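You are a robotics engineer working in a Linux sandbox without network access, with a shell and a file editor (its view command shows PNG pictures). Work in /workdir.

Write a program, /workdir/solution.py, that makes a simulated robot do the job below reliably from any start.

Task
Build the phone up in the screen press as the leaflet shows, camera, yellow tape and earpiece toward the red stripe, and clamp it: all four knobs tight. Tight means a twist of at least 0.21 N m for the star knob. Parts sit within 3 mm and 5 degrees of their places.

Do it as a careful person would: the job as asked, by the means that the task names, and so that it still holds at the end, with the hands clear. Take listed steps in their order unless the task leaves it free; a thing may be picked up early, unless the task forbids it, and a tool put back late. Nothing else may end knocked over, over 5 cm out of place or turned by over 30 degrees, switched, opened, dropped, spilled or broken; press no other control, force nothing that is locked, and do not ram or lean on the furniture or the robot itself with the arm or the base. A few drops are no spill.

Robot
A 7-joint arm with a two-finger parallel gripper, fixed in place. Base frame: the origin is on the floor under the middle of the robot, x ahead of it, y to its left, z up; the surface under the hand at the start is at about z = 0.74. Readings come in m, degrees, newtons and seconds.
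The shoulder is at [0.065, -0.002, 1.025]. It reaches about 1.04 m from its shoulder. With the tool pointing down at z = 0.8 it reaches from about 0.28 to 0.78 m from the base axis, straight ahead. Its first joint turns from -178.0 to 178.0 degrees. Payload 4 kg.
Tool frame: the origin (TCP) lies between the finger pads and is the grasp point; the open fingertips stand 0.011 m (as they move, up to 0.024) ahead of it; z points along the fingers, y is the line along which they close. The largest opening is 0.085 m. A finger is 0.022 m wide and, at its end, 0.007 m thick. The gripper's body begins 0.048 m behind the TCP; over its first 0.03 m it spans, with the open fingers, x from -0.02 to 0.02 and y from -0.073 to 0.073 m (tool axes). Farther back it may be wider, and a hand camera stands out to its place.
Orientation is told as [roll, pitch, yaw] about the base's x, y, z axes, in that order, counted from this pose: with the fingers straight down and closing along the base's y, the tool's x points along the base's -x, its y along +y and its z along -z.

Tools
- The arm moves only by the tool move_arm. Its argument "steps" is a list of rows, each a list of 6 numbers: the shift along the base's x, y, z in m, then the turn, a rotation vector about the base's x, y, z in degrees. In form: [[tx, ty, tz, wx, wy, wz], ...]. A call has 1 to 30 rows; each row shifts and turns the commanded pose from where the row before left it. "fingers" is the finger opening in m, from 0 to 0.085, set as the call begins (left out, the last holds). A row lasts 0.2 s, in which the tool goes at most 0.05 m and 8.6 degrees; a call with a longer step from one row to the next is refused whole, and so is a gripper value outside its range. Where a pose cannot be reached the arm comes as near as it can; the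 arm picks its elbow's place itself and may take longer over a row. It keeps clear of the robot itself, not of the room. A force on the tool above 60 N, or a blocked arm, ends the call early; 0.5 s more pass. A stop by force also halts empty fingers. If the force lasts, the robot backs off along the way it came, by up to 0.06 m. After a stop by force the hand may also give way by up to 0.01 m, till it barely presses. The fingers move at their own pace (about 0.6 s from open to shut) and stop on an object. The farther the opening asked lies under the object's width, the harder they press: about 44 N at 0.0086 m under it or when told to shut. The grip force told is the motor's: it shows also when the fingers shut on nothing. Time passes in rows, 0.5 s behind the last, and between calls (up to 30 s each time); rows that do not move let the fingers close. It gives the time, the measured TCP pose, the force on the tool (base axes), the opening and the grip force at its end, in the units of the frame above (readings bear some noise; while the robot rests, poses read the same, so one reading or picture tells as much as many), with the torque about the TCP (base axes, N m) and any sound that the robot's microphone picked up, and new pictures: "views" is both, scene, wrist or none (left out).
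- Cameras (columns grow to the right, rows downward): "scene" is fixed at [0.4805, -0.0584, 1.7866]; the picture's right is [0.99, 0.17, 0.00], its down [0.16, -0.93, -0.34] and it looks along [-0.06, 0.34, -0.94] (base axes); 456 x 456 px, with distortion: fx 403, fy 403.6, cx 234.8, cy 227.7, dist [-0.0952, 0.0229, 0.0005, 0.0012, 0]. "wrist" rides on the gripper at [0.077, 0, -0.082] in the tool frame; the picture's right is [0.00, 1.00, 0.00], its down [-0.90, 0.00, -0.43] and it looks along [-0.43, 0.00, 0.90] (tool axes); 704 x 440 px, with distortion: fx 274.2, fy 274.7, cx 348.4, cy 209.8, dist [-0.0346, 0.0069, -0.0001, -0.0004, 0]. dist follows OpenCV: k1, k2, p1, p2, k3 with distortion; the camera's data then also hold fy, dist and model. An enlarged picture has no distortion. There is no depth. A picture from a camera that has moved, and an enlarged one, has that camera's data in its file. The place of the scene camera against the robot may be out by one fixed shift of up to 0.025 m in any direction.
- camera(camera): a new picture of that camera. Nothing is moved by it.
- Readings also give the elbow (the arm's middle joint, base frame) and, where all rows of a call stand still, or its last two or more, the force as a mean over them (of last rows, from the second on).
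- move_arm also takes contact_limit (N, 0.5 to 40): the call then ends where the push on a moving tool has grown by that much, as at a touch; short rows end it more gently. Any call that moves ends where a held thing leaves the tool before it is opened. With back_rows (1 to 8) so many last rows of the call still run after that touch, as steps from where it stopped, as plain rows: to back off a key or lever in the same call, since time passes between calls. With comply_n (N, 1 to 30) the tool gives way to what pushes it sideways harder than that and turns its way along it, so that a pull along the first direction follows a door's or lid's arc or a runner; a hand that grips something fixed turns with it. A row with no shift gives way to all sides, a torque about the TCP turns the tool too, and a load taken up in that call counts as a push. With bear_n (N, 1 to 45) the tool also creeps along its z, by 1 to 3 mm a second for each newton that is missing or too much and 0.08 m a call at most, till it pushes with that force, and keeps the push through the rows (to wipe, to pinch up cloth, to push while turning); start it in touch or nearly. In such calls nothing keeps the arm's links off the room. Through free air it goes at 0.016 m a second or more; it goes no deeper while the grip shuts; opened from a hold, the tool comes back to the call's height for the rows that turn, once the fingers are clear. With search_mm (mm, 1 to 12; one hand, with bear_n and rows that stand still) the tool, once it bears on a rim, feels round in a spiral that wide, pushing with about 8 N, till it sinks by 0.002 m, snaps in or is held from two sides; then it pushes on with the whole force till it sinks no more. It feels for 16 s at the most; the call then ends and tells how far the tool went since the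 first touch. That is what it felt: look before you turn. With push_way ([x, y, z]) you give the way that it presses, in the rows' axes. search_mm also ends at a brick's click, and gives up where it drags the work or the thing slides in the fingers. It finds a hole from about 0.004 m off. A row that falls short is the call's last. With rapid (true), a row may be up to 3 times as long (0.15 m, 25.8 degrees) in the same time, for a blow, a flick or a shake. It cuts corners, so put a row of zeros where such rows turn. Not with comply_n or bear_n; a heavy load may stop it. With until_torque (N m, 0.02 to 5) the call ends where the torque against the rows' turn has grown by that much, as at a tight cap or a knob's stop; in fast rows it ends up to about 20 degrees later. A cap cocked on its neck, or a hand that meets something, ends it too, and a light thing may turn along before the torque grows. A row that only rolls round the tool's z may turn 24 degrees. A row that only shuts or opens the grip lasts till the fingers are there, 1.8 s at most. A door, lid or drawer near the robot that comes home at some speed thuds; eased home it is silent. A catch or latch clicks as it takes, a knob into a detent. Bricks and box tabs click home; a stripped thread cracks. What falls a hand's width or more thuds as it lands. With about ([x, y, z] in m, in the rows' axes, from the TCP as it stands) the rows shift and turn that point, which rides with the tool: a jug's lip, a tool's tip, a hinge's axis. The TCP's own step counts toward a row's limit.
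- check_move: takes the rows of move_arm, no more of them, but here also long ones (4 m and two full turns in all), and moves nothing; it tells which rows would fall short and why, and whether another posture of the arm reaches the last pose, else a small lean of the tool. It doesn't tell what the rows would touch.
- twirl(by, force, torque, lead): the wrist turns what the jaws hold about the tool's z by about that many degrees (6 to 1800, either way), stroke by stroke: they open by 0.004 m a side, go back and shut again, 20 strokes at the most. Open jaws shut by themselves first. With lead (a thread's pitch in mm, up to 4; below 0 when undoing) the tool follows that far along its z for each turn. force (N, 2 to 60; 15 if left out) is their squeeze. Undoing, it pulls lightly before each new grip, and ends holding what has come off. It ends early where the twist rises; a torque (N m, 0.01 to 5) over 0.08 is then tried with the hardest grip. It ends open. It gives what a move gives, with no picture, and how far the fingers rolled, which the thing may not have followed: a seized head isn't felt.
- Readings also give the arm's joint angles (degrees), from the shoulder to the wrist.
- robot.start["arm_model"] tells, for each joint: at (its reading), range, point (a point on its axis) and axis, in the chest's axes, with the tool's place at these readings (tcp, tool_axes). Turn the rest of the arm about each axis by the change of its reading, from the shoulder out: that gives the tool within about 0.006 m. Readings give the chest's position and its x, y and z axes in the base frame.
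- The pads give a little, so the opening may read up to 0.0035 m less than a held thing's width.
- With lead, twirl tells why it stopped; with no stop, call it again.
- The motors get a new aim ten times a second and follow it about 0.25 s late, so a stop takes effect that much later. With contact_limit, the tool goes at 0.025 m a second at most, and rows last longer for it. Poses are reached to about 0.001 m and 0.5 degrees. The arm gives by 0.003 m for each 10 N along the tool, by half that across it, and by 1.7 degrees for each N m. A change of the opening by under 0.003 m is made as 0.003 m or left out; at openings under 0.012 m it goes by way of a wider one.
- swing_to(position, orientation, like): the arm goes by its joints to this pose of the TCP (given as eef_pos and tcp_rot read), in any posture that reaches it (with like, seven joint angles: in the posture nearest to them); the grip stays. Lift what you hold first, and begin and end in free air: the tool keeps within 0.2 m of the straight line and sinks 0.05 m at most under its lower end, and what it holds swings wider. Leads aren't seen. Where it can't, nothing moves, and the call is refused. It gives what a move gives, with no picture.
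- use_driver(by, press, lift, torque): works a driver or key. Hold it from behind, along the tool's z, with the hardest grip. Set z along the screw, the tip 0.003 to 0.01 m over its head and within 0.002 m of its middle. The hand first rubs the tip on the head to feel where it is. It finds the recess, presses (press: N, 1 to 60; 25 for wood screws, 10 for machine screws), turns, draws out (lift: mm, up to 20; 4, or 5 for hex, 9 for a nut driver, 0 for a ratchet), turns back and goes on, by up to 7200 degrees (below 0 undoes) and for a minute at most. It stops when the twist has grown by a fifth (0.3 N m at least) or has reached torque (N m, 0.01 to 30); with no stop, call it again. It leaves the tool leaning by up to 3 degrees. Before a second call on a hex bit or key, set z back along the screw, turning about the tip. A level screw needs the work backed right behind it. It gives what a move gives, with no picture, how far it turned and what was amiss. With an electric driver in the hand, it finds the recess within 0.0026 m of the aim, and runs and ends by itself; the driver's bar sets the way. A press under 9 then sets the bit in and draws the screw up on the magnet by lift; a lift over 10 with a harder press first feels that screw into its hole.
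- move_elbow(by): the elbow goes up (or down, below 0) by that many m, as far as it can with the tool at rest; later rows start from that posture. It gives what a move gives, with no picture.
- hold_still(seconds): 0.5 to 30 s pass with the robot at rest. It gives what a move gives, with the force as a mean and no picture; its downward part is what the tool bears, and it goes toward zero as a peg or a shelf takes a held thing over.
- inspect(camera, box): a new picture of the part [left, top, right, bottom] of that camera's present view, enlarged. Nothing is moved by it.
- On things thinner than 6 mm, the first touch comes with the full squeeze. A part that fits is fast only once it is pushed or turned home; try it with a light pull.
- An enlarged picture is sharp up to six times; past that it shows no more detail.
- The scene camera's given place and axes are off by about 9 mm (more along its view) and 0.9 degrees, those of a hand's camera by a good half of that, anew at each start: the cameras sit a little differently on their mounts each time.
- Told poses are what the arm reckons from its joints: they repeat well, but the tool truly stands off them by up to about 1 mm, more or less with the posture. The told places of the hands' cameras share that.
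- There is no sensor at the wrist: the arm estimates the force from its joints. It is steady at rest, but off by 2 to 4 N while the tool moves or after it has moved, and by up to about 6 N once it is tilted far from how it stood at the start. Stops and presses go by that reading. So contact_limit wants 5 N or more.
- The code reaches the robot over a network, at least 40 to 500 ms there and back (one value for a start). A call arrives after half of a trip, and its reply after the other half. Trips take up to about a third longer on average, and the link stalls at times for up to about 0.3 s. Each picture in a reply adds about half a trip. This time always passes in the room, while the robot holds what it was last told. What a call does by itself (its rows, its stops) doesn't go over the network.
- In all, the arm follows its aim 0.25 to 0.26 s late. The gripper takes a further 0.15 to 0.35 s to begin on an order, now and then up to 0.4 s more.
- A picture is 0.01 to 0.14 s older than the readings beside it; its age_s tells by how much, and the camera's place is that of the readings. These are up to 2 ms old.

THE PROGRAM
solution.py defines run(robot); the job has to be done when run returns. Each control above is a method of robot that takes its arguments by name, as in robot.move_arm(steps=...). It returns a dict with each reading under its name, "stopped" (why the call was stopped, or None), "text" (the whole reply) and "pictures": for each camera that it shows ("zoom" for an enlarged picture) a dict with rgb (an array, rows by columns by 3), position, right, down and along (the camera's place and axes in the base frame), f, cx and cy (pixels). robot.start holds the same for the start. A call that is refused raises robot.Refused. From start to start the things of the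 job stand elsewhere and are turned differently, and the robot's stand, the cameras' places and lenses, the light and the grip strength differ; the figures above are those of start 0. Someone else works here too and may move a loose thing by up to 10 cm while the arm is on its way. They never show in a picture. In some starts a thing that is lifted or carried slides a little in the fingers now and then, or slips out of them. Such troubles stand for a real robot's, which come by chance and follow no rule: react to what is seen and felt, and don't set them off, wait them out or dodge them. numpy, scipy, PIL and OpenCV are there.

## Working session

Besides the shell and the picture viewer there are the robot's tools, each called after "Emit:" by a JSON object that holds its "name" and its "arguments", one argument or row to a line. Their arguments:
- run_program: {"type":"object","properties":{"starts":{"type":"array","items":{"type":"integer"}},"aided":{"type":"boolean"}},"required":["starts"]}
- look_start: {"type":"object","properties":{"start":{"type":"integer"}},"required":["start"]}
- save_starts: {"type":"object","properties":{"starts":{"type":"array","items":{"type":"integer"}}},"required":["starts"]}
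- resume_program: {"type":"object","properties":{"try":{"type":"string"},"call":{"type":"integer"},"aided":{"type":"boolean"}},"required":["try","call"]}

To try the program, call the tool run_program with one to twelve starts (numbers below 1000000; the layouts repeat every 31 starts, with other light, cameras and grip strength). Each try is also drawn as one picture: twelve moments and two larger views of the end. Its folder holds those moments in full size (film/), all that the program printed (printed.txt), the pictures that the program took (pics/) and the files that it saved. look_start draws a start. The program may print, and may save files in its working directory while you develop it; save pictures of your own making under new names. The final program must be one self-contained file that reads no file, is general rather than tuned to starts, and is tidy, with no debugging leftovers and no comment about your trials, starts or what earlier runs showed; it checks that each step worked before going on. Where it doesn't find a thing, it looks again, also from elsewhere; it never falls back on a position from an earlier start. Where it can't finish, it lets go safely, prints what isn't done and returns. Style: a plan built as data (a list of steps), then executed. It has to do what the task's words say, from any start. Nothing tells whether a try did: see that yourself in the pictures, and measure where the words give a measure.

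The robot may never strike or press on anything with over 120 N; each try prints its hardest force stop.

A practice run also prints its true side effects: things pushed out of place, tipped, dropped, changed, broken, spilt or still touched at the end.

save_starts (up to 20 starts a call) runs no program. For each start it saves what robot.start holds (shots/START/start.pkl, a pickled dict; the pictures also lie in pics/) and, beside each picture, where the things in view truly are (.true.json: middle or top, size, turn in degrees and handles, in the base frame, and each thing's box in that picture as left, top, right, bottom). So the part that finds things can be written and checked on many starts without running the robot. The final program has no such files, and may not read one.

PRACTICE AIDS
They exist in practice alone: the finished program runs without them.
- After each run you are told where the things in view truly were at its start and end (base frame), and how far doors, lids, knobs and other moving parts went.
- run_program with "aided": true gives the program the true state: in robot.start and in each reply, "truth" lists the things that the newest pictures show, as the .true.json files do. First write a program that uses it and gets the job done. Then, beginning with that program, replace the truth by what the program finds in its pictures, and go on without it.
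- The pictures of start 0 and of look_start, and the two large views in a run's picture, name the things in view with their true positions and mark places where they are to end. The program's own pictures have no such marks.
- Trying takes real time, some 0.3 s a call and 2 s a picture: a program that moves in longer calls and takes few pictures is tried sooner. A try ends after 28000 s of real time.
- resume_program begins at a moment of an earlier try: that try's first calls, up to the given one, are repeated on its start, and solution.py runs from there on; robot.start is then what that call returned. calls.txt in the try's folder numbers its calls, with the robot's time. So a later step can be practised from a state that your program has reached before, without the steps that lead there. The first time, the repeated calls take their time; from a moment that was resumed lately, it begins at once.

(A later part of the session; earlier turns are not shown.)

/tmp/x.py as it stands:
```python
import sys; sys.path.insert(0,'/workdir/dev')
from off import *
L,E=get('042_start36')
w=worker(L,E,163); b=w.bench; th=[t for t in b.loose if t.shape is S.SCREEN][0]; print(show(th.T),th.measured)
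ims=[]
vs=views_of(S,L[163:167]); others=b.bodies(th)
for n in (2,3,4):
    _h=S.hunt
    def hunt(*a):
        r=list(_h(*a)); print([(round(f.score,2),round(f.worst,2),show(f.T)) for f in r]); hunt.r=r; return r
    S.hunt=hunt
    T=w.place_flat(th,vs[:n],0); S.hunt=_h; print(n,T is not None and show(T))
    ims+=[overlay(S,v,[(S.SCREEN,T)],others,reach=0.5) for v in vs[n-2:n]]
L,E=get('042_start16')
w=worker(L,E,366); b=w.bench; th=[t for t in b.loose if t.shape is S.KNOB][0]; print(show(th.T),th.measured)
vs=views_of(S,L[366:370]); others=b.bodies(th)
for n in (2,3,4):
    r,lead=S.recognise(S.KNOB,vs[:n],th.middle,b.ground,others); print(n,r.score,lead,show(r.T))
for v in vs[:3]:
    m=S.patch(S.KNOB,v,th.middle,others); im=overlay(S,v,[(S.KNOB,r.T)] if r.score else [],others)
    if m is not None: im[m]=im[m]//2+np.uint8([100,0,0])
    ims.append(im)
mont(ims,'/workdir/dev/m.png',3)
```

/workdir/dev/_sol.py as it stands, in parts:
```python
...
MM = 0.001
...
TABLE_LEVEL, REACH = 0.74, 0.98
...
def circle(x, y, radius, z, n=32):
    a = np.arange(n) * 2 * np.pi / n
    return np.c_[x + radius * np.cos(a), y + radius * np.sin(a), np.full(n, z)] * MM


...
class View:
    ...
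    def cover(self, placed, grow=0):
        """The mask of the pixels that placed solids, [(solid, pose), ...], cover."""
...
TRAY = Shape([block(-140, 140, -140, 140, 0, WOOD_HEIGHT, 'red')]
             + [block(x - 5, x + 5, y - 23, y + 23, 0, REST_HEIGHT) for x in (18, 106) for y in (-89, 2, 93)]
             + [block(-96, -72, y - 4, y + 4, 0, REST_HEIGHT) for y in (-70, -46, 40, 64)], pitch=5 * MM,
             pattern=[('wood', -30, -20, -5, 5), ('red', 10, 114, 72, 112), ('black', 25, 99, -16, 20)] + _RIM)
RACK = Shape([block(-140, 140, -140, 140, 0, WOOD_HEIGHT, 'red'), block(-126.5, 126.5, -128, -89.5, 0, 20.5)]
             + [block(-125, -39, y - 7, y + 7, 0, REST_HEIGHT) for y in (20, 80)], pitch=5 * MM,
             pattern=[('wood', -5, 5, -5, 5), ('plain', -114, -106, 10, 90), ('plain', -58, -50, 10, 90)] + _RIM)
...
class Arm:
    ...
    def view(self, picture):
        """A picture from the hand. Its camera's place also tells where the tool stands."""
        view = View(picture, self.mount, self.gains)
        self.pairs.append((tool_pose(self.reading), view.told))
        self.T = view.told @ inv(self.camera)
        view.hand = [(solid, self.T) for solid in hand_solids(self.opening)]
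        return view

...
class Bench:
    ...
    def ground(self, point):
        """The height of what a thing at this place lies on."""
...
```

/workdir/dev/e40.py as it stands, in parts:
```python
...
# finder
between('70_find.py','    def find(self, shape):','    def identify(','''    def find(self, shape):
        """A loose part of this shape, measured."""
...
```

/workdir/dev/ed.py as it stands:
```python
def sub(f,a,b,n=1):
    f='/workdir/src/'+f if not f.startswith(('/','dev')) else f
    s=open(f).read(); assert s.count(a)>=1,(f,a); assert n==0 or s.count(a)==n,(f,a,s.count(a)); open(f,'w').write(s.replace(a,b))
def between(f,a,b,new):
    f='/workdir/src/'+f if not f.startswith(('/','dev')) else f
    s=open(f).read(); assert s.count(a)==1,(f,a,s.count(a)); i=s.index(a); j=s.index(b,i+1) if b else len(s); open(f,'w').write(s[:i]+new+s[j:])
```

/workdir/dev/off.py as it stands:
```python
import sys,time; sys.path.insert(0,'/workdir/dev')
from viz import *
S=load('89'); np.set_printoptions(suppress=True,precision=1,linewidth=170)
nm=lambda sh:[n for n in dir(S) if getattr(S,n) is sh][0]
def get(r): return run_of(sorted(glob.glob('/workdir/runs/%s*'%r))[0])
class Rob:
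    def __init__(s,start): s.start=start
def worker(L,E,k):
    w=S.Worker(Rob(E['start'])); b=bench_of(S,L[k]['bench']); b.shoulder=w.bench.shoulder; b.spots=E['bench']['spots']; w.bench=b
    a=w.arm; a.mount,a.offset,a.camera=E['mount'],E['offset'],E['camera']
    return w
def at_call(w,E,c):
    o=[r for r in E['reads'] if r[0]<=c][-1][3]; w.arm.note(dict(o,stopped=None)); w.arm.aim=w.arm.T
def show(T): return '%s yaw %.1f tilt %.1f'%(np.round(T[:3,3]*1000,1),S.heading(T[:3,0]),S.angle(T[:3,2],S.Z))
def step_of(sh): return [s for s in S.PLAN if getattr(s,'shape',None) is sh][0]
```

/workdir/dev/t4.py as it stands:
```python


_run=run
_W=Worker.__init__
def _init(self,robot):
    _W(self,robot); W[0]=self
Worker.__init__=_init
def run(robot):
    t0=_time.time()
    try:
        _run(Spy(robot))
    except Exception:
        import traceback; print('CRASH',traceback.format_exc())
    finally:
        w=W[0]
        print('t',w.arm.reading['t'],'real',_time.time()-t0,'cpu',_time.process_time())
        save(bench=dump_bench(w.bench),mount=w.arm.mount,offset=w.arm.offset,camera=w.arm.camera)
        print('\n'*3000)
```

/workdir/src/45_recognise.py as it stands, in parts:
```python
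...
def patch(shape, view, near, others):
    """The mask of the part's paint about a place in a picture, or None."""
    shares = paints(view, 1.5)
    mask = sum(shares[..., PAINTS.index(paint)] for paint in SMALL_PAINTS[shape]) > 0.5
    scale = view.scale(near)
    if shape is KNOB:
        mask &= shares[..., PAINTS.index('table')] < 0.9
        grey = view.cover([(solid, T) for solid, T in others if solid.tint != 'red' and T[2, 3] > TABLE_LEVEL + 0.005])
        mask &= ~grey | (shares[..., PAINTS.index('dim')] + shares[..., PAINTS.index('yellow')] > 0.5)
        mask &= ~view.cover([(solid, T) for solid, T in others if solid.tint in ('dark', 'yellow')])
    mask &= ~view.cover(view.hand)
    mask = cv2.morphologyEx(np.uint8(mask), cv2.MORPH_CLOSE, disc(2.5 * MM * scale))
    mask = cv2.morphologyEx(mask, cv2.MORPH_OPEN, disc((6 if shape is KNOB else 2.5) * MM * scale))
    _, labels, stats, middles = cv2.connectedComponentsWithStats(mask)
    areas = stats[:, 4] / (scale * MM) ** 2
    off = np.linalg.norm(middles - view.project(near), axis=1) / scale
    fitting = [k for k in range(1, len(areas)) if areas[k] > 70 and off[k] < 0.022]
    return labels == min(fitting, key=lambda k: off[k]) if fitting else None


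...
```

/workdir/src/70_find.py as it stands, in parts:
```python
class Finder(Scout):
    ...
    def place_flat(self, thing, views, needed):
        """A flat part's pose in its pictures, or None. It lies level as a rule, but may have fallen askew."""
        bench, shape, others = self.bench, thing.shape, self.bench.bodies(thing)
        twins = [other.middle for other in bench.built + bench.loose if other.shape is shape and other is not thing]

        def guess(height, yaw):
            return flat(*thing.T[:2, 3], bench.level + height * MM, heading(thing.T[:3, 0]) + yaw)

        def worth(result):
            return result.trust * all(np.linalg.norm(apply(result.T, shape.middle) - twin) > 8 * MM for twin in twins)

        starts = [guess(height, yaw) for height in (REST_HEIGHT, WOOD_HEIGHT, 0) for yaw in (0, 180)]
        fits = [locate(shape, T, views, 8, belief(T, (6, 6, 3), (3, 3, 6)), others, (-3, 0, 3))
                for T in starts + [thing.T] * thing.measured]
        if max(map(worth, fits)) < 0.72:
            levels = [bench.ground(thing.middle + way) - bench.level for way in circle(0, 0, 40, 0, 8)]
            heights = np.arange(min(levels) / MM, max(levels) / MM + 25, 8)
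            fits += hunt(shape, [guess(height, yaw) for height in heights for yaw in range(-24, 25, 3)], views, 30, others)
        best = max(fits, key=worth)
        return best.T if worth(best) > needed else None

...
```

View /workdir/dev/m.png

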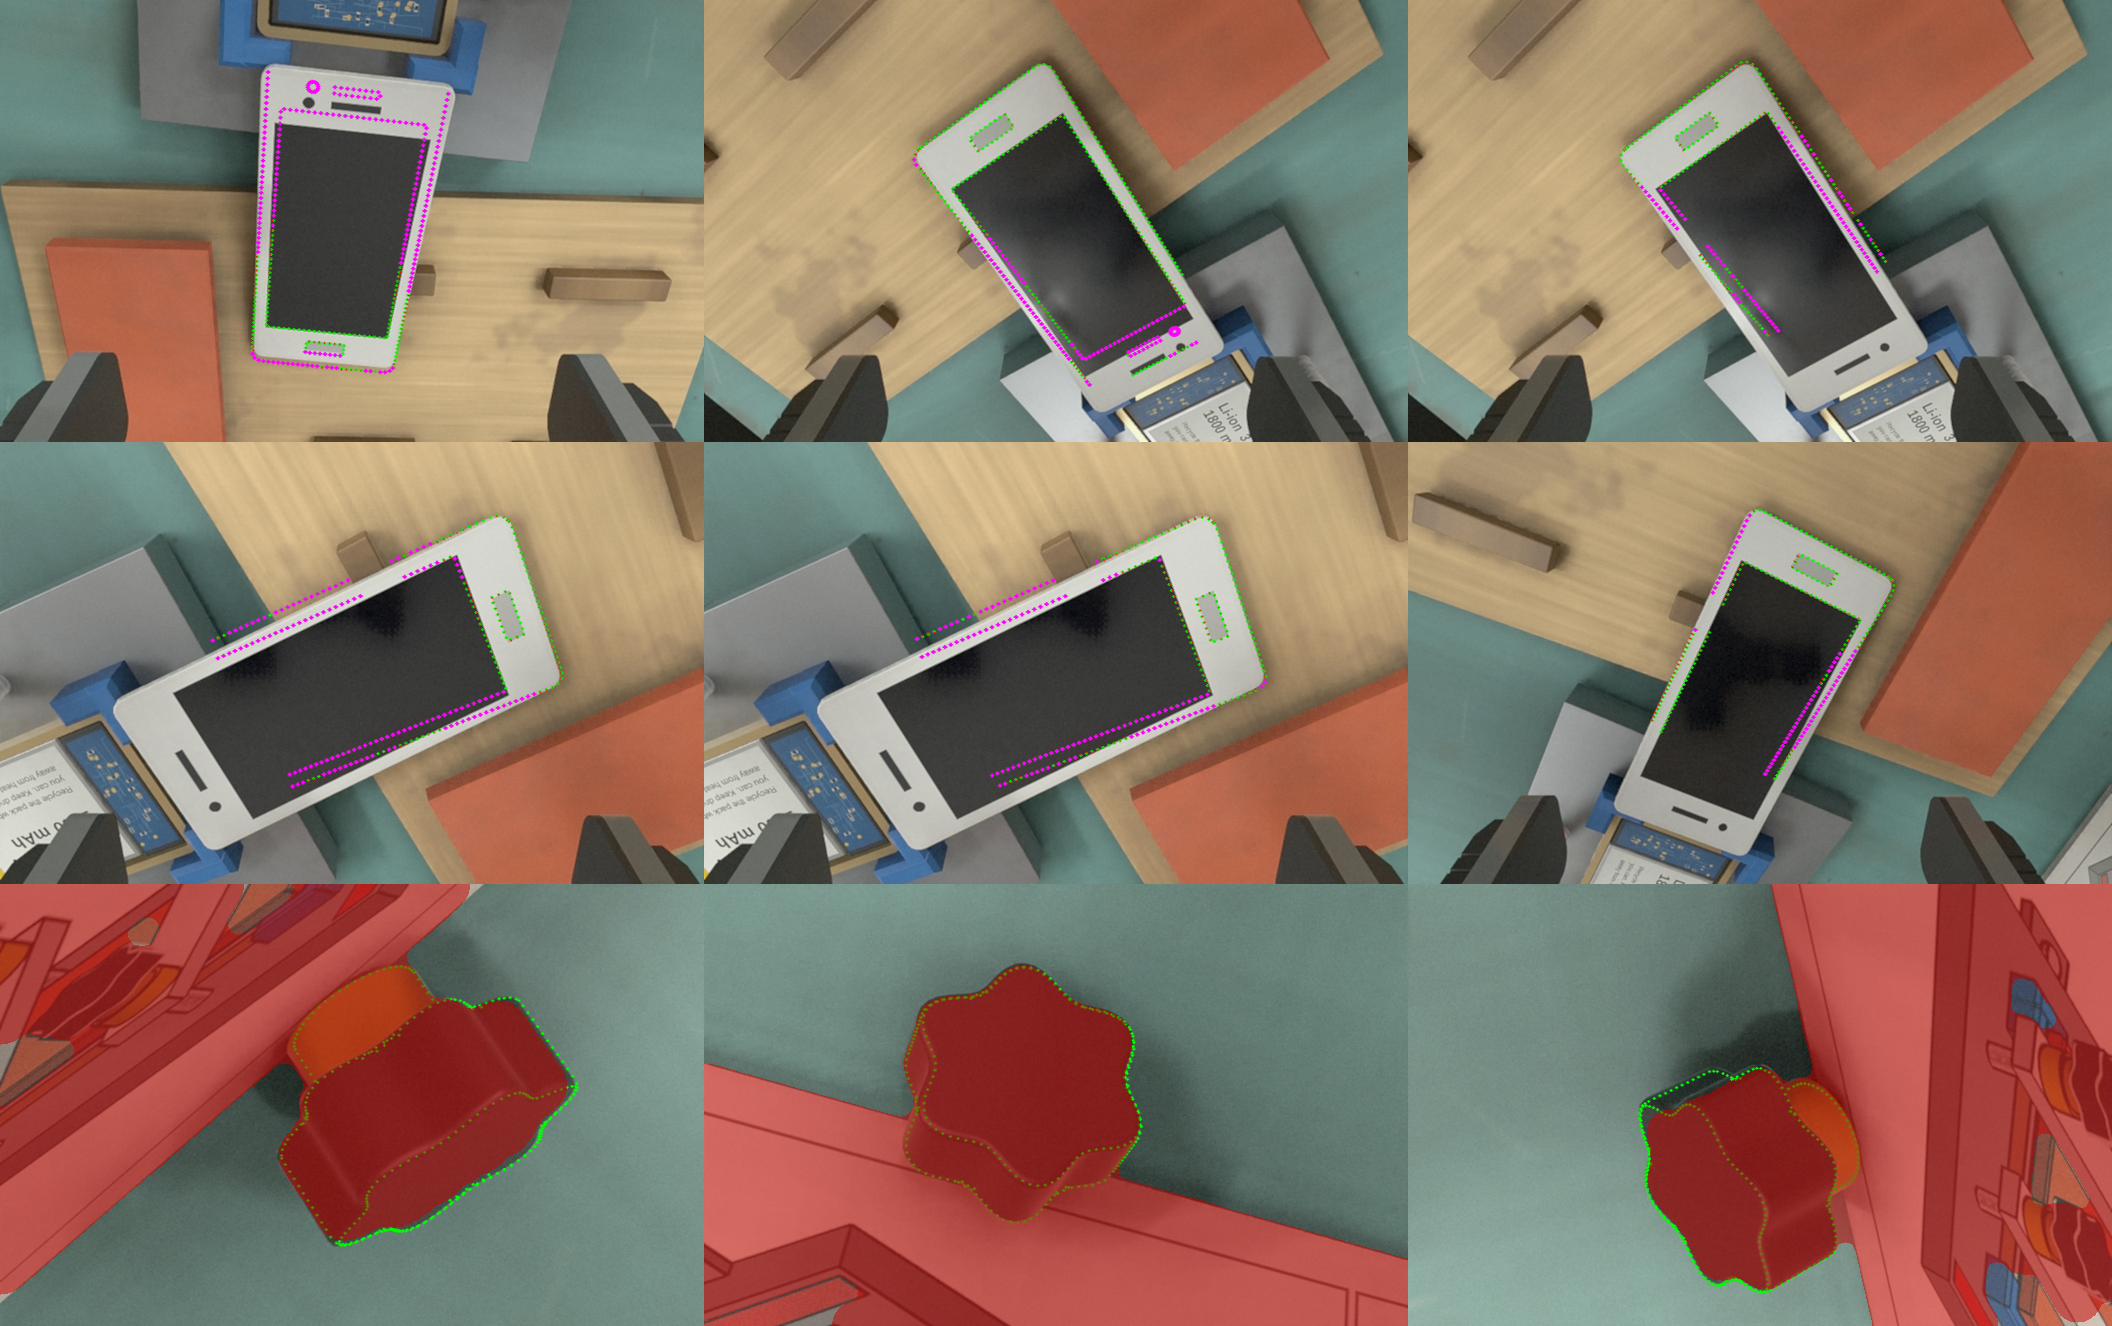

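```bash
cd /workdir/dev && python3 - <<'EOF'
from ed import *
sub('70_find.py','''        if max(map(worth, fits)) < 0.72:
            levels = [bench.ground(thing.middle + way) - bench.level for way in circle(0, 0, 40, 0, 8)]
            heights = np.arange(min(levels) / MM, max(levels) / MM + 25, 8)
            fits += hunt(shape, [guess(height, yaw) for height in heights for yaw in range(-24, 25, 3)], views, 30, others)
''','''        levels = [(bench.ground(thing.middle + way) - bench.level) / MM for way in circle(0, 0, 40, 0, 8)]
        for end in (0, 180):
            if max(map(worth, fits)) < 0.72:
                askew = product(np.arange(min(levels), max(levels) + 25, 8), range(end - 24, end + 25, 3))
                fits += hunt(shape, [guess(height, yaw) for height, yaw in askew], views, 30, others)
''')
sub('45_recognise.py','''        grey = view.cover([(solid, T) for solid, T in others if solid.tint != 'red' and T[2, 3] > TABLE_LEVEL + 0.005])
''','''        grey = view.cover([(solid, T) for solid, T in others
                           if solid.tint != 'red' and solid not in TRAY.solids + RACK.solids])
''')
EOF
cd .. && python3 /tmp/x.py | cut -c1-400 | sed 's/np.float64//g'
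```

```text
[305.1 450.3 755.7] yaw 135.0 tilt 0.0 False
[((0.17), (0.05), '[299.  468.4 731.4] yaw 116.9 tilt 2.9'), ((0.18), (0.02), '[287.7 468.4 751.9] yaw 133.3 tilt 8.6'), (0.0, 0.0, '[279.3 486.9 727.5] yaw 120.0 tilt 0.0'), ((0.19), (0.12), '[278.8 478.7 750.8] yaw 135.0 tilt 6.3'), (0.0, 0.0, '[270.5 479.3 730.6] yaw 139.1 tilt 7.0'), ((0.22), (0.11), '[278.5 472.5 
[((0.19), (0.03), '[287.7 468.6 752.9] yaw -46.5 tilt 8.1'), ((0.13), (0.04), '[299.7 469.3 735.1] yaw -63.6 tilt 4.9'), ((0.12), (0.1), '[289.4 475.2 738.3] yaw -59.9 tilt 3.0'), ((0.2), (0.1), '[278.8 478.7 751.1] yaw -45.0 tilt 6.6'), ((0.11), (0.06), '[286.3 477.3 749.8] yaw -56.5 tilt 2.7'), (0
2 [307.9 449.5 761. ] yaw -44.4 tilt 10.4
[((0.09), (0.06), '[306.  461.6 750.5] yaw 116.0 tilt 3.0'), ((0.32), (0.1), '[277.8 476.6 730.7] yaw 136.0 tilt 11.2'), ((0.23), (0.14), '[285.9 480.8 740.8] yaw 119.9 tilt 1.4'), ((0.28), (0.17), '[278.8 481.6 741.2] yaw 131.7 tilt 0.9'), ((0.14), (0.07), '[272.9 477.4 737.5] yaw 138.2 tilt 8.5'),
[((0.14), (0.03), '[286.1 470.8 754.3] yaw -45.4 tilt 4.3'), ((0.11), (0.08), '[304.9 462.7 749.3] yaw -64.3 tilt 6.1'), ((0.27), (0.18), '[286.  478.1 729.9] yaw -59.7 tilt 3.7'), ((0.26), (0.21), '[278.9 481.6 741.1] yaw -48.3 tilt 0.7'), ((0.16), (0.08), '[282.9 481.1 740.3] yaw -57.0 tilt 1.8'),
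3 [307.9 449.4 760.9] yaw -44.4 tilt 10.4
[((0.09), (0.05), '[305.9 461.6 750.5] yaw 115.9 tilt 3.0'), ((0.17), (0.04), '[284.6 472.  754.8] yaw 136.4 tilt 2.3'), ((0.33), (0.15), '[285.7 480.8 740.6] yaw 119.8 tilt 0.8'), ((0.2), (0.03), '[279.8 476.8 754.3] yaw 135.7 tilt 3.8'), ((0.07), (0.03), '[273.1 477.5 737.7] yaw 138.0 tilt 8.7'), 
[((0.17), (0.05), '[285.3 471.2 754.9] yaw -43.7 tilt 3.3'), ((0.11), (0.07), '[304.8 462.5 749.1] yaw -64.2 tilt 5.6'), ((0.09), (0.05), '[293.6 469.6 746.4] yaw -59.5 tilt 1.6'), ((0.21), (0.05), '[279.2 477.4 754.2] yaw -44.3 tilt 4.0'), ((0.23), (0.13), '[283.3 480.6 741.1] yaw -57.7 tilt 1.4'),
4 [307.8 449.4 760.9] yaw -44.4 tilt 10.4
[582.8 421.9 751.9] yaw 0.0 tilt 0.0 False
2 0.8510544224472796 0.8510544224472796 [592.5 421.7 746.9] yaw 62.9 tilt 52.4
3 0.82639004042944 0.38813619088977913 [592.5 421.7 746.8] yaw -18.7 tilt 52.3
4 0.8349434633831593 0.8349434633831593 [592.5 421.7 746.9] yaw -18.7 tilt 52.3
```

```bash
cd /workdir && cat dev/o12.py | head -30; grep -l 'STRESS drop' runs/*/printed.txt | tr '\n' ' '
```

```text
import sys; sys.path.insert(0,'dev')
from off import *
for r in sys.argv[1:]:
    L,E=get(r); k=0
    while k<len(L):
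        if L[k]['tag']!='inspect': k+=1; continue
        ks=[k]
        while ks[-1]+2<len(L) and L[ks[-1]+2]['tag']=='inspect' and L[ks[-1]+1]['tag']=='sight' and L[ks[-1]+2]['call']-L[ks[-1]]['call']<7 and len(L[ks[-1]+2]['bench']['built'])==len(L[k]['bench']['built']): ks.append(ks[-1]+2)
        w=worker(L,E,k); b=w.bench; k=ks[-1]+1
        th=b.built[-1]
        if th.shape not in S.FLAT_PARTS: continue
        views=[]
        for j in ks:
            v0,v=views_of(S,[L[j-1],L[j]]); w.arm.zoom=lambda *a,v0=v0:v0
            v.T=b.press@S.inv(w.sight(S.Thing(S.PRESS,b.press)))@v.T; views.append(v)
        out=[]
        for n in range(2,len(views)+1):
            f=w.measure(th,step_of(th.shape),th.T,views[:n]); off=(S.apply(f.T,th.shape.points)-S.apply(th.T,th.shape.points))*1e3
            out.append('%.2f/%.2f off %.1f high %.1f'%(f.score,f.worst,np.hypot(*off.T[:2]).max(),off[:,2].max()))
        print(r,ks[0],nm(th.shape),' | '.join(out),flush=True)
runs/038_start10/printed.txt runs/038_start11/printed.txt runs/038_start12/printed.txt runs/038_start14/printed.txt runs/038_start15/printed.txt runs/038_start16/printed.txt runs/042_start16/printed.txt runs/042_start36/printed.txt runs/042_start37/printed.txt runs/042_start39/printed.txt runs/042_start40/printed.txt runs/042_start41/printed.txt 
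```

```bash
cd /workdir; ls; wc -l src/*.py; cat dev/build.sh; cat dev/sv.py | head -60
```

```text
__pycache__
dev
old
pics
runs
shots
solution.py
src
start0
    38 src/00_head.py
   142 src/10_geometry.py
   322 src/20_vision.py
   105 src/25_chart.py
   117 src/30_models.py
   100 src/40_hand.py
   172 src/45_recognise.py
   187 src/50_arm.py
    81 src/55_grips.py
    78 src/58_plan.py
   238 src/60_bench.py
   153 src/65_move.py
   120 src/70_find.py
   147 src/75_choose.py
   414 src/80_work.py
    10 src/90_run.py
  2424 total
#!/bin/bash
cd /workdir; cat src/*.py "$@" > solution.py; python3 -m py_compile solution.py && wc -l solution.py
"""offline survey: sv.py 'gain spec' starts...   spec = r,g,b linear gains applied on the sRGB values"""
import sys; sys.path.insert(0,'dev')
from off import *
import json,copy
def truth(n):
    out=[]
    for m in (n,n%31,n%31+31,n%31+62,n%31+93):
        for f in glob.glob('shots/%d/pics/*.true.json'%m):
            for t in json.load(open(f))['things']:
                if 'centre' in t and not any(t['name']==o['name'] and np.hypot(*(np.array(t['centre'])-o['centre'])[:2])<0.004 for o in out): out.append(t)
        if out: return out
KIND={'housing':'HOUSING','board':'BOARD','battery':'BATTERY','phone screen':'SCREEN','pad':'PAD','stop':'STOP','knob':'KNOB','spacer':'SPACER',' bar':'BAR'}
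def survey(n,g=None,draw=False):
    D=pickle.load(open('dev/sweeps/%d.pkl'%n,'rb')); L=D['L']
    st=D['start']['pictures']['wrist']['rgb']
    f=(lambda im:im) if g is None else (lambda im:np.clip(im*np.array(g),0,255).astype('u1'))
    for l in L: l['pic']['rgb']=f(cv2.imdecode(l['png'],1)); l['start_rgb']=f(st)
    vs=views_of(S,L); b=S.Bench(S.Chain(D['start']).shoulder); msg=[]
    try: b.find_fixtures(vs)
    except S.Trouble as e: return ['T '+str(e)]
    ref=D['bench']
    if S.PRESS not in b.fixtures: return ['no press']
    if ref:
        d=S.apart(b.press,ref['fixtures']['PRESS'])
        if d[0]>0.02 or d[1]>4: msg.append('press off %.0f mm %.0f deg'%(d[0]*1e3,d[1]))
        vs=views_of(S,L,D['mount']); b.level=ref['level']; b.fixtures={S.PRESS:ref['fixtures']['PRESS']}; b.find_fixtures(vs)
        for k,T in ref['fixtures'].items():
            sh=getattr(S,k)
            if sh not in b.fixtures: msg.append('no '+k)
            else:
                d=S.apart(b.fixtures[sh],T)
                if d[0]>0.006 or d[1]>2: msg.append('%s off %.0f mm %.0f deg'%(k,d[0]*1e3,d[1]))
    if len(b.fixtures)<4: msg.append('fixtures %s'%[nm(s) for s in b.fixtures])
    b.find_parts(vs)
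    tr=truth(n); have=list(b.loose)
    for t in tr or []:
        k=next((v for a,v in KIND.items() if a in t['name']),None)
        if not k or 'press' in t['name'].replace('pressure',''): continue
        c=[h for h in have if nm(h.shape)==k and S.gap(h.middle,t['centre'])<0.025]
        if c: have.remove(min(c,key=lambda h:S.gap(h.middle,t['centre'])))
        else: msg.append('miss %s %s'%(k,t['centre'][:2]))
    msg+=['short %s %d'%(nm(s),b.missing(s)) for s in list(S.FLAT_PARTS)+list(S.SMALL_PARTS) if b.missing(s)]
    if ref:
        for h in have:
            if not any(k==nm(h.shape) and S.gap(h.middle,S.Thing(h.shape,T,m).middle)<0.02 for k,T,m in ref['loose']): msg.append('new %s %s'%(nm(h.shape),np.round(h.middle[:2]*1e3)))
    if draw: cv2.imwrite('dev/m.png',paint(S,S.Chart(vs,np.r_[.4,0.2,0.754],0.7,0.0015))[...,::-1])
    return msg
if __name__=='__main__':
    ns=list(map(int,sys.argv[2:])) or sorted(int(os.path.basename(f)[:-4]) for f in glob.glob('dev/sweeps/*.pkl'))
    g=None if sys.argv[1]=='-' else list(map(float,sys.argv[1].split(',')))
    for n in ns: print(n,sys.argv[1],survey(n,g,len(ns)==1),flush=True)
```

```bash
cd /workdir; dev/build.sh dev/rec.py dev/t4.py; timeout 570 python3 dev/sv.py - 2>&1 | tail -50
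```

```text
2511 solution.py
0 - []
1 - []
2 - []
3 - []
4 - ['LEAFLET off 6 mm 0 deg']
5 - []
6 - []
7 - []
8 - []
9 - []
10 - []
11 - ['new KNOB [601. -20.]']
12 - []
13 - []
14 - []
15 - []
16 - []
17 - []
18 - []
19 - []
32 - ['miss STOP [0.475, 0.027]', 'short STOP 1', 'new KNOB [611.  41.]']
33 - []
36 - []
37 - []
38 - []
39 - []
40 - []
41 - []
43 - []
70 - []
99 - []
103 - []
```

```bash
cd /workdir; cat src/00_head.py src/10_geometry.py src/20_vision.py
```

```text
"""Build the phone up in the screen press and clamp it.

The job is a list of steps (PLAN). Every step finds its part with the hand camera, fits a
model of it to the pictures, grips it, measures how it sits in the fingers, sets it in and
looks at the result. Lengths are in metres and angles in degrees; shapes are given in mm.
"""
from collections import Counter
from dataclasses import dataclass, field, replace
from functools import lru_cache, reduce
from itertools import product

import cv2
import numpy as np
from scipy.optimize import least_squares
from scipy.spatial import ConvexHull
from scipy.spatial.transform import Rotation

MM = 0.001
X, Y, Z = np.eye(3)
TABLE_LEVEL, REACH = 0.74, 0.98


class Trouble(Exception):
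    """A step did not work out."""


class Slip(Trouble):
    """The part has left the fingers."""


class Blocked(Trouble):
    """The arm cannot get to a place."""


class Hopeless(Trouble):
    """Trying again would not help."""


# ---------------------------------------------------------------- geometry

def unit(v):
    v = np.asarray(v, float)
    return v / np.maximum(np.linalg.norm(v, axis=-1, keepdims=True), 1e-12)


def turn(axis, degrees):
    return cv2.Rodrigues(unit(axis) * np.radians(degrees))[0]


def rotvec(R):
    return Rotation.from_matrix(R).as_rotvec()


def pose(R=np.eye(3), p=(0, 0, 0)):
    T = np.eye(4)
    T[:3, :3], T[:3, 3] = R, p
    return T


def flat(x, y, z=0.0, yaw=0.0):
    return pose(turn(Z, yaw), (x, y, z))


def inv(T):
    return pose(T[:3, :3].T, -T[:3, :3].T @ T[:3, 3])


def apply(T, points):
    return np.asarray(points, float) @ T[:3, :3].T + T[:3, 3]


def shifted(T, by):
    return pose(T[:3, :3], T[:3, 3] + by)


def nudged(T, d):
    """T after a shift d[:3] and a turn d[3:] (radians) about its own origin, in outer axes."""
    return pose(cv2.Rodrigues(np.array(d[3:], float))[0] @ T[:3, :3], T[:3, 3] + d[:3])


def difference(A, B):
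    """The d for which nudged(B, d) is A."""
    return np.r_[A[:3, 3] - B[:3, 3], rotvec(A[:3, :3] @ B[:3, :3].T)]


def apart(A, B):
    d = difference(A, B)
    return np.linalg.norm(d[:3]), np.degrees(np.linalg.norm(d[3:]))


def gap(a, b):
    """The distance between two points as seen from above."""
    return np.hypot(a[0] - b[0], a[1] - b[1])


def angle(a, b):
    return np.degrees(np.arccos(np.clip(unit(a) @ unit(b), -1, 1)))


def heading(v):
    return np.degrees(np.arctan2(v[1], v[0]))


def aligning(a, b):
    """The least turn that brings direction a to direction b."""
    axis = np.cross(a, b)
    if np.linalg.norm(axis) < 1e-9:
        axis = np.cross(a, X if abs(unit(a)[0]) < 0.9 else Y)
    return turn(axis, angle(a, b))


def levelled(T):
    return pose(aligning(T[:3, 2], Z) @ T[:3, :3], T[:3, 3])


def rect(x0, x1, y0, y1, z):
    return np.array([[x0, y0, z], [x1, y0, z], [x1, y1, z], [x0, y1, z]], float) * MM


def circle(x, y, radius, z, n=32):
    a = np.arange(n) * 2 * np.pi / n
    return np.c_[x + radius * np.cos(a), y + radius * np.sin(a), np.full(n, z)] * MM


def rounded(half_x, half_y, radius, z):
    a = np.radians(np.linspace(0, 90, 5))
    corners = [(1, 1), (-1, 1), (-1, -1), (1, -1)]
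    return np.vstack([np.c_[sx * (half_x - radius) + radius * np.cos(a + k * np.pi / 2),
                            sy * (half_y - radius) + radius * np.sin(a + k * np.pi / 2),
                            np.full(5, z)] for k, (sx, sy) in enumerate(corners)]) * MM


class Solid:
    """A convex body, given by rings of corner points; `tint` is the channel it stands out in."""

    def __init__(self, *rings, tint=None):
        self.points, self.tint = np.vstack(rings), tint
        self.planes = np.unique(ConvexHull(self.points).equations.round(7), axis=0)

    def hides(self, eye, points, margin=-0.12 * MM):
        """Which points lie behind the body or in it, as seen from the eye."""
        start = self.planes[:, :3] @ eye + self.planes[:, 3] - margin
        slope = (points - eye) @ self.planes[:, :3].T
        slope[np.abs(slope) < 1e-12] = 1e-12
        t = -start / slope
        enter = np.where(slope < 0, t, 0).max(1)
        leave = np.where(slope > 0, t, 1).min(1)
        return np.maximum(enter, 0) < np.minimum(leave, 1)


def block(x0, x1, y0, y1, z0, z1, tint=None):
    return Solid(rect(x0, x1, y0, y1, z0), rect(x0, x1, y0, y1, z1), tint=tint)


def cylinder(x, y, radius, z0, z1, tint=None, n=32):
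    return Solid(circle(x, y, radius, z0, n), circle(x, y, radius, z1, n), tint=tint)


@dataclass
class Mark:
    """A flat patch, counter-clockwise about its face's normal, that stands out in a channel."""
    ring: np.ndarray
    tint: str
    sides: tuple = None


@dataclass(eq=False)
class Shape:
    """A thing's model. `pattern` lists the patches of paint that it shows from above."""
    solids: list
    marks: list = field(default_factory=list)
    pitch: float = 1.5 * MM
    pattern: list = None

    def __post_init__(self):
        self.points = np.vstack([s.points for s in self.solids])
        self.middle = (self.points.min(0) + self.points.max(0)) / 2
        self.radius = np.linalg.norm(self.points - self.middle, axis=1).max()


# ---------------------------------------------------------------- pictures

def _ratio(a, b):
    return (a - b) / (a + b + 16)


CHANNELS = {
    'light': lambda r, g, b: np.log(r + g + b + 40) / 3,
    'dark': lambda r, g, b: -np.log(r + g + b + 40) / 3,
    'blue': lambda r, g, b: _ratio(b, 0.75 * g + 0.25 * r),
    'yellow': lambda r, g, b: _ratio(np.minimum(g, 1.2 * r), b),
    'red': lambda r, g, b: _ratio(r, g),
    'warm': lambda r, g, b: _ratio(r, b),
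    'grey': lambda r, g, b: -np.hypot(r - 1.06 * g, b - 0.96 * g) / (r + g + 16),
}


TABLE_HUE, WOOD_HUE, PAD_HUE = (-0.33, -0.09), (0.26, -0.36), (0.8, -0.5)


def white_balance(rgb):
    """Gains for red, green and blue that give the table in a picture its usual hue, log(r / g) and log(b / g)."""
    r, g, b = cv2.split(cv2.GaussianBlur(np.float32(rgb), (0, 0), 1.5) + 6)
    ticks = np.arange(-0.4, 0.41, 0.02)
    counts = np.histogram2d(np.log(r / g).ravel() - TABLE_HUE[0], np.log(b / g).ravel() - TABLE_HUE[1],
                            [np.r_[ticks - 0.01, 0.41]] * 2)[0]
    likely = cv2.GaussianBlur(counts, (0, 0), 1.5) * np.exp(-np.add.outer(ticks ** 2, ticks ** 2) / 0.05)
    red, blue = ticks[np.array(np.unravel_index(likely.argmax(), likely.shape))]
    gains = np.exp([-red, 0, -blue])
    return np.float32(gains / gains.min())


class View:
    """A picture with its camera. `mount` corrects the told camera pose, in the camera's axes."""

    def __init__(self, picture, mount=np.eye(4), gains=np.ones(3, np.float32)):
        self.rgb, self.gains = picture['rgb'], gains
        self.size = np.array(self.rgb.shape[1::-1])
        axes = np.column_stack([picture['right'], picture['down'], picture['along']])
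        self.told = pose(Rotation.from_matrix(axes).as_matrix(), picture['position'])
        self.T = self.told @ mount
        self.f = np.array([picture['f'], picture.get('fy', picture['f'])])
        self.c = np.array([picture['cx'], picture['cy']])
        self.dist = np.array(picture.get('dist', np.zeros(5)), float)
        self.hand, self._cache = [], {}

    @property
    def eye(self):
        return self.T[:3, 3]

    def project(self, points):
        d = (np.asarray(points, float) - self.eye) @ self.T[:3, :3]
        depth = np.maximum(d[..., 2], 1e-4)
        x, y = d[..., 0] / depth, d[..., 1] / depth
        if self.dist.any():
            k1, k2, p1, p2, k3 = self.dist
            r2 = np.minimum(x * x + y * y, 3.0)
            gain = 1 + r2 * (k1 + r2 * (k2 + r2 * k3))
            x, y = (x * gain + 2 * p1 * x * y + p2 * (r2 + 2 * x * x),
                    y * gain + 2 * p2 * x * y + p1 * (r2 + 2 * y * y))
        return np.stack([x, y], -1) * self.f + self.c

    def rays(self, pixels):
        pixels = (np.asarray(pixels, float).reshape(-1, 1, 2) - self.c) / self.f
        xy = cv2.undistortPoints(pixels, np.eye(3), self.dist)[:, 0]
        return unit(np.c_[xy, np.ones(len(xy))] @ self.T[:3, :3].T)

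    def on_level(self, pixels, z):
        rays = self.rays(pixels)
        return self.eye + rays * (z - self.eye[2]) / np.minimum(rays[:, 2:], -1e-3)

    def scale(self, point):
        """Pixels per metre at a point."""
        return self.f[0] / max((point - self.eye) @ self.T[:3, 2], 0.01)

    def shows(self, pixels, border=0):
        return ((pixels >= border) & (pixels <= self.size - 1 - border)).all(-1)

    def smooth(self, blur):
        if ('rgb', blur) not in self._cache:
            self._cache['rgb', blur] = cv2.GaussianBlur(np.minimum(self.rgb * self.gains, 255), (0, 0), blur)
        return self._cache['rgb', blur]

    def channel(self, tint, blur=0.8):
        if (tint, blur) not in self._cache:
            rgb = self.smooth(blur)
            if tint == 'any':
                colour = [CHANNELS[c](*cv2.split(rgb)) for c in ('light', 'red', 'warm')]
                self._cache[tint, blur] = np.dstack(colour)
            else:
                self._cache[tint, blur] = CHANNELS[tint](*cv2.split(rgb))
        return self._cache[tint, blur]

    def sample(self, image, pixels):
        pixels = pixels.astype(np.float32)
        return cv2.remap(image, pixels[..., 0], pixels[..., 1], cv2.INTER_LINEAR,
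                         borderMode=cv2.BORDER_REPLICATE)

    def cover(self, placed, grow=0):
        """The mask of the pixels that placed solids, [(solid, pose), ...], cover."""
        mask = np.zeros(self.rgb.shape[:2], np.uint8)
        for solid, T in placed:
            pixels = np.clip(self.project(apply(T, solid.points)), -5000, 5000)
            cv2.fillConvexPoly(mask, cv2.convexHull(np.int32(np.round(pixels * 8))), 1, shift=3)
        if grow:
            mask = cv2.dilate(mask, np.ones((2 * grow + 1,) * 2, np.uint8))
        return mask > 0


def placed(shape, T):
    return [(solid, T) for solid in shape.solids]


def along_ring(ring, pitch, sides=None):
    """Evenly spread points on a closed ring, and the ring's direction at each."""
    steps = np.roll(ring, -1, 0) - ring
    ends = np.cumsum(np.linalg.norm(steps, axis=1))
    count = max(16, int(ends[-1] / pitch))
    at = (np.arange(count) + 0.5) * ends[-1] / count
    side = np.searchsorted(ends, at)
    if sides is not None:
        at, side = at[np.isin(side, sides)], side[np.isin(side, sides)]
    way = unit(steps[side])
    return ring[side] + steps[side] - way * (ends[side] - at)[:, None], way


def edges_in_view(shape, T, view, others=()):
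    """Visible points on a shape's edges: (points, pixels, outward normals, channels)."""
    eye = apply(inv(T), view.eye)
    points, ways, tints = [], [], []
    for solid in shape.solids:
        if solid.tint:
            pixels = view.project(apply(T, solid.points)).astype(np.float32)
            ring = solid.points[cv2.convexHull(pixels, clockwise=True, returnPoints=False)[:, 0]]
            if len(ring) < 3:
                continue
            p, way = along_ring(ring, shape.pitch)
            outside = p + unit(np.cross(way, eye - p)) * 0.4 * MM
            free = np.ones(len(p), bool)
            for other in shape.solids:
                if other is not solid:
                    reach = 2.0 if other.tint == solid.tint else 1.0
                    free &= ~other.hides(eye, eye + (outside - eye) * reach, 0)
            points.append(p[free]), ways.append(way[free]), tints.append([solid.tint] * free.sum())
    for mark in shape.marks:
        normal = unit(np.cross(mark.ring, np.roll(mark.ring, -1, 0)).sum(0))
        if normal @ unit(eye - mark.ring.mean(0)) > 0.15:
            p, way = along_ring(mark.ring, shape.pitch, mark.sides)
            free = ~np.any([solid.hides(eye, p) for solid in shape.solids], 0)
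            points.append(p[free]), ways.append(way[free]), tints.append([mark.tint] * free.sum())
    if not points:
        return np.zeros((0, 3)), np.zeros((0, 2)), np.zeros((0, 2)), np.zeros(0, str)
    points, ways, tints = np.vstack(points), np.vstack(ways), np.array(sum(tints, []), str)
    world = apply(T, points)
    pixels = view.project(world)
    tangent = view.project(apply(T, points + ways * 0.1 * MM)) - pixels
    keep = view.shows(pixels, 4)
    for solid, where in list(others) + view.hand:
        back = inv(where)
        keep &= ~solid.hides(apply(back, view.eye), apply(back, world), 0.4 * MM)
    normals = unit(np.c_[-tangent[:, 1], tangent[:, 0]])
    return points[keep], pixels[keep], normals[keep], tints[keep]


def find_edges(view, pixels, normals, tints, reach):
    """For each point, the offset (pixels) to the edge along its normal and the edge's contrast."""
    step = max(0.5, reach / 14)
    blur = next((b for b in (0.7, 1.4, 2.8) if b >= step), 5.6)
    span = max(1, int(round(1.3 * blur / step)))
    half = int(np.ceil(reach / step)) + 1
    offsets = np.arange(-half - span, half + span + 1) * step
    sideways = np.c_[normals[:, 1], -normals[:, 0]] * 1.5 * blur
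    line = pixels[:, None] + normals[:, None] * offsets[:, None]
    drop = np.zeros((len(pixels), 2 * half + 1))
    for tint in set(tints):
        some = tints == tint
        image = view.channel(tint.lstrip('-'), blur)
        profile = sum(view.sample(image, line[some] + k * sideways[some, None]) for k in (-1, 0, 1)) / 3
        change = profile[:, :-2 * span] - profile[:, 2 * span:]
        sign = -1 if tint.startswith('-') else 1
        drop[some] = np.linalg.norm(change, axis=2) if tint == 'any' else sign * change
    offsets = offsets[span + 1:-span - 1]
    before, here, after = drop[:, :-2], drop[:, 1:-1], drop[:, 2:]
    peaks = np.where((here >= before) & (here > after), np.maximum(here, 0), 0)
    best = (np.sqrt(peaks) * np.exp(-0.5 * (offsets / reach) ** 2)).argmax(1)
    a, b, c = (v[np.arange(len(best)), best] for v in (before, here, after))
    fine = np.clip(0.5 * (a - c) / np.minimum(a - 2 * b + c, -1e-9), -0.5, 0.5)
    return offsets[best] + fine * step, peaks[np.arange(len(best)), best]


@dataclass
class Matches:
    """Edge points of a shape, each with the line in a picture that it was found on."""
    view: View
    points: np.ndarray
    normals: np.ndarray
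    lines: np.ndarray
    weights: np.ndarray
    scale: float

    def errors(self, T):
        pixels = self.view.project(apply(T, self.points))
        return ((pixels * self.normals).sum(1) - self.lines) / self.scale


def match(shape, T, view, reach, others=()):
    points, pixels, normals, tints = edges_in_view(shape, T, view, others)
    scale = view.scale(apply(T, shape.middle))
    offsets, contrast = np.zeros((2, len(points)))
    if len(points):
        offsets, contrast = find_edges(view, pixels, normals, tints, max(reach * scale, 2.0))
    weights = np.clip((contrast - 0.012) / 0.04, 0, 1)
    return Matches(view, points, normals, (pixels * normals).sum(1) + offsets, weights, scale)


@dataclass
class Fit:
    """A pose, and the share of the edges that bear it out: of all, and of those across the worst direction."""
    T: np.ndarray
    score: float
    worst: float = 0.0

    @property
    def trust(self):
        return min(self.score, 1.6 * self.worst)


def best_of(fits):
    return max(fits, key=lambda result: result.score)


def belief(T, shift, spin, axes=np.eye(3)):
    """A prior: pose T, within so many mm along and so many degrees about each of the axes."""
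    stiff = np.zeros((6, 6))
    stiff[:3, :3] = (axes / (np.array(shift) * MM)).T
    stiff[3:, 3:] = (axes / np.radians(spin)).T
    return T, stiff


def spinning(prior):
    """The same prior, but open to any turn about the pose's own z."""
    T, stiff = prior
    axis = np.r_[0, 0, 0, T[:3, 2]]
    return T, stiff - 0.99 * np.outer(stiff @ axis, axis)


def fit(shape, T, views, reaches=(4, 2, 1, 0.5), prior=None, others=(), slack=0.0):
    """Refine a pose until the shape's edges lie on those in the pictures.

    `reaches` tell how far (mm) edges are looked for, `slack` how far (mm) a camera may stand off.
    """
    centre, stiff = prior or belief(T, (30, 30, 30), (60, 60, 60))
    offsets = np.zeros((len(views), 3))
    known = np.diag(np.r_[np.zeros(6), np.full(offsets.size, (max(slack, 1e-3) * MM) ** -2.0)])
    known[:6, :6] = stiff.T @ stiff
    for reach in np.array(reaches) * MM:
        found = [match(shape, shifted(T, by), view, reach, others) for view, by in zip(views, offsets)]
        weights = np.concatenate([m.weights for m in found])
        source = np.concatenate([np.full(len(m.points), k) for k, m in enumerate(found)])
        pixel = np.array([1 / m.scale for m in found])[source]
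        if weights.sum() < 6:
            return Fit(T, 0.0)

        def errors(T):
            return np.concatenate([m.errors(shifted(T, by)) for m, by in zip(found, offsets)])

        for tolerance in (0.6, 0.35, 0.2, 0.2):
            e = errors(T)
            J = np.column_stack([(errors(nudged(T, d)) - e) / 1e-5 for d in np.eye(6) * 1e-5])
            J = np.hstack([J] + [J[:, :3] * (source == k)[:, None] for k in range(len(views))])
            width = np.maximum(reach * tolerance, 0.6 * pixel)
            w = weights / (1 + (e / width) ** 2) ** 2 / (0.25 * MM + pixel + 0.3 * reach) ** 2
            now = np.r_[difference(T, centre), offsets.ravel()]
            d = -np.linalg.solve(J.T @ (J * w[:, None]) + known, J.T @ (w * e) + known @ now)
            T, offsets = nudged(T, d[:6]), offsets + d[6:].reshape(-1, 3)
    good = (np.abs(errors(T)) < 0.12 * MM + 0.7 * pixel) & (weights > 0.15)
    across, spare = J[:, :3], 3 * np.eye(3)
    shares = np.linalg.solve(across.T @ across + spare, across[good].T @ across[good] + spare * good.mean())
    return Fit(T, good.mean(), np.linalg.eigvals(shares).real.min())


def slide(shape, T, views, spread, others=(), axes=(X, Y)):
    """Shift a pose by up to `spread` mm along two axes, to where its edges meet the most contrast."""
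    step = max(0.8, spread / 12) * MM
    ticks = np.arange(-spread * MM, spread * MM + step / 2, step)
    shifts = np.array(list(product(ticks, ticks))) @ np.array(axes)
    total, count = np.zeros(len(shifts)), 0
    for view in views:
        points, pixels, normals, tints = edges_in_view(shape, T, view, others)
        span = 0.6 * step * view.scale(apply(T, shape.middle))
        blur = next((b for b in (0.7, 1.4, 2.8) if b >= 0.6 * span), 5.6)
        for tint in set(tints):
            some = np.flatnonzero(tints == tint)[::2]
            line = view.project(apply(T, points[some]) + shifts[:, None])
            image = view.channel(tint.lstrip('-'), blur)
            change = view.sample(image, line - normals[some] * span) - view.sample(image, line + normals[some] * span)
            change = np.linalg.norm(change, axis=2) if tint == 'any' else -change if tint[0] == '-' else change
            total += np.sqrt(np.clip((change - 0.008) / 0.06, 0, 1)).sum(1)
            count += len(some)
    return Fit(shifted(T, shifts[total.argmax()]), total.max() / max(count, 1))


def locate(shape, T, views, spread, prior, others=(), yaws=(0,), axes=(X, Y)):
    """Fit a shape that lies within `spread` mm of a pose."""
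    first = best_of(slide(shape, T @ flat(0, 0, 0, yaw), views, spread, others, axes) for yaw in yaws)
    reaches = [reach for reach in (3, 1.5) if reach < spread / 3] + [1.2, 0.7, 0.4]
    return fit(shape, first.T, views, reaches, prior, others, 0.4 if len(views) > 1 else 0)


def hunt(shape, guesses, views, spread, others):
    """Fits of a flat shape that lies near one of many poses, at any tilt: first to one picture, then to all."""
    starts = []
    for result in sorted((slide(shape, T, views[:1], spread, others) for T in guesses), key=lambda f: -f.score):
        if len(starts) < 8 and all(np.greater(apart(result.T, T), (7 * MM, 5)).any() for T in starts):
            starts.append(result.T)
    for T in starts:
        T = fit(shape, T, views[:1], (4, 3, 2, 1), belief(T, (10, 10, 5), (12, 12, 8)), others).T
        ray = unit(views[0].eye - T[:3, 3])
        T = slide(shape, T, views[1:], 15, others, (ray, 0.1 * np.cross(ray, X))).T
        yield fit(shape, T, views, (4, 2.5, 1.5, 1, 0.5), belief(T, (5, 5, 5), (12, 12, 5)), others, 0.4)
```

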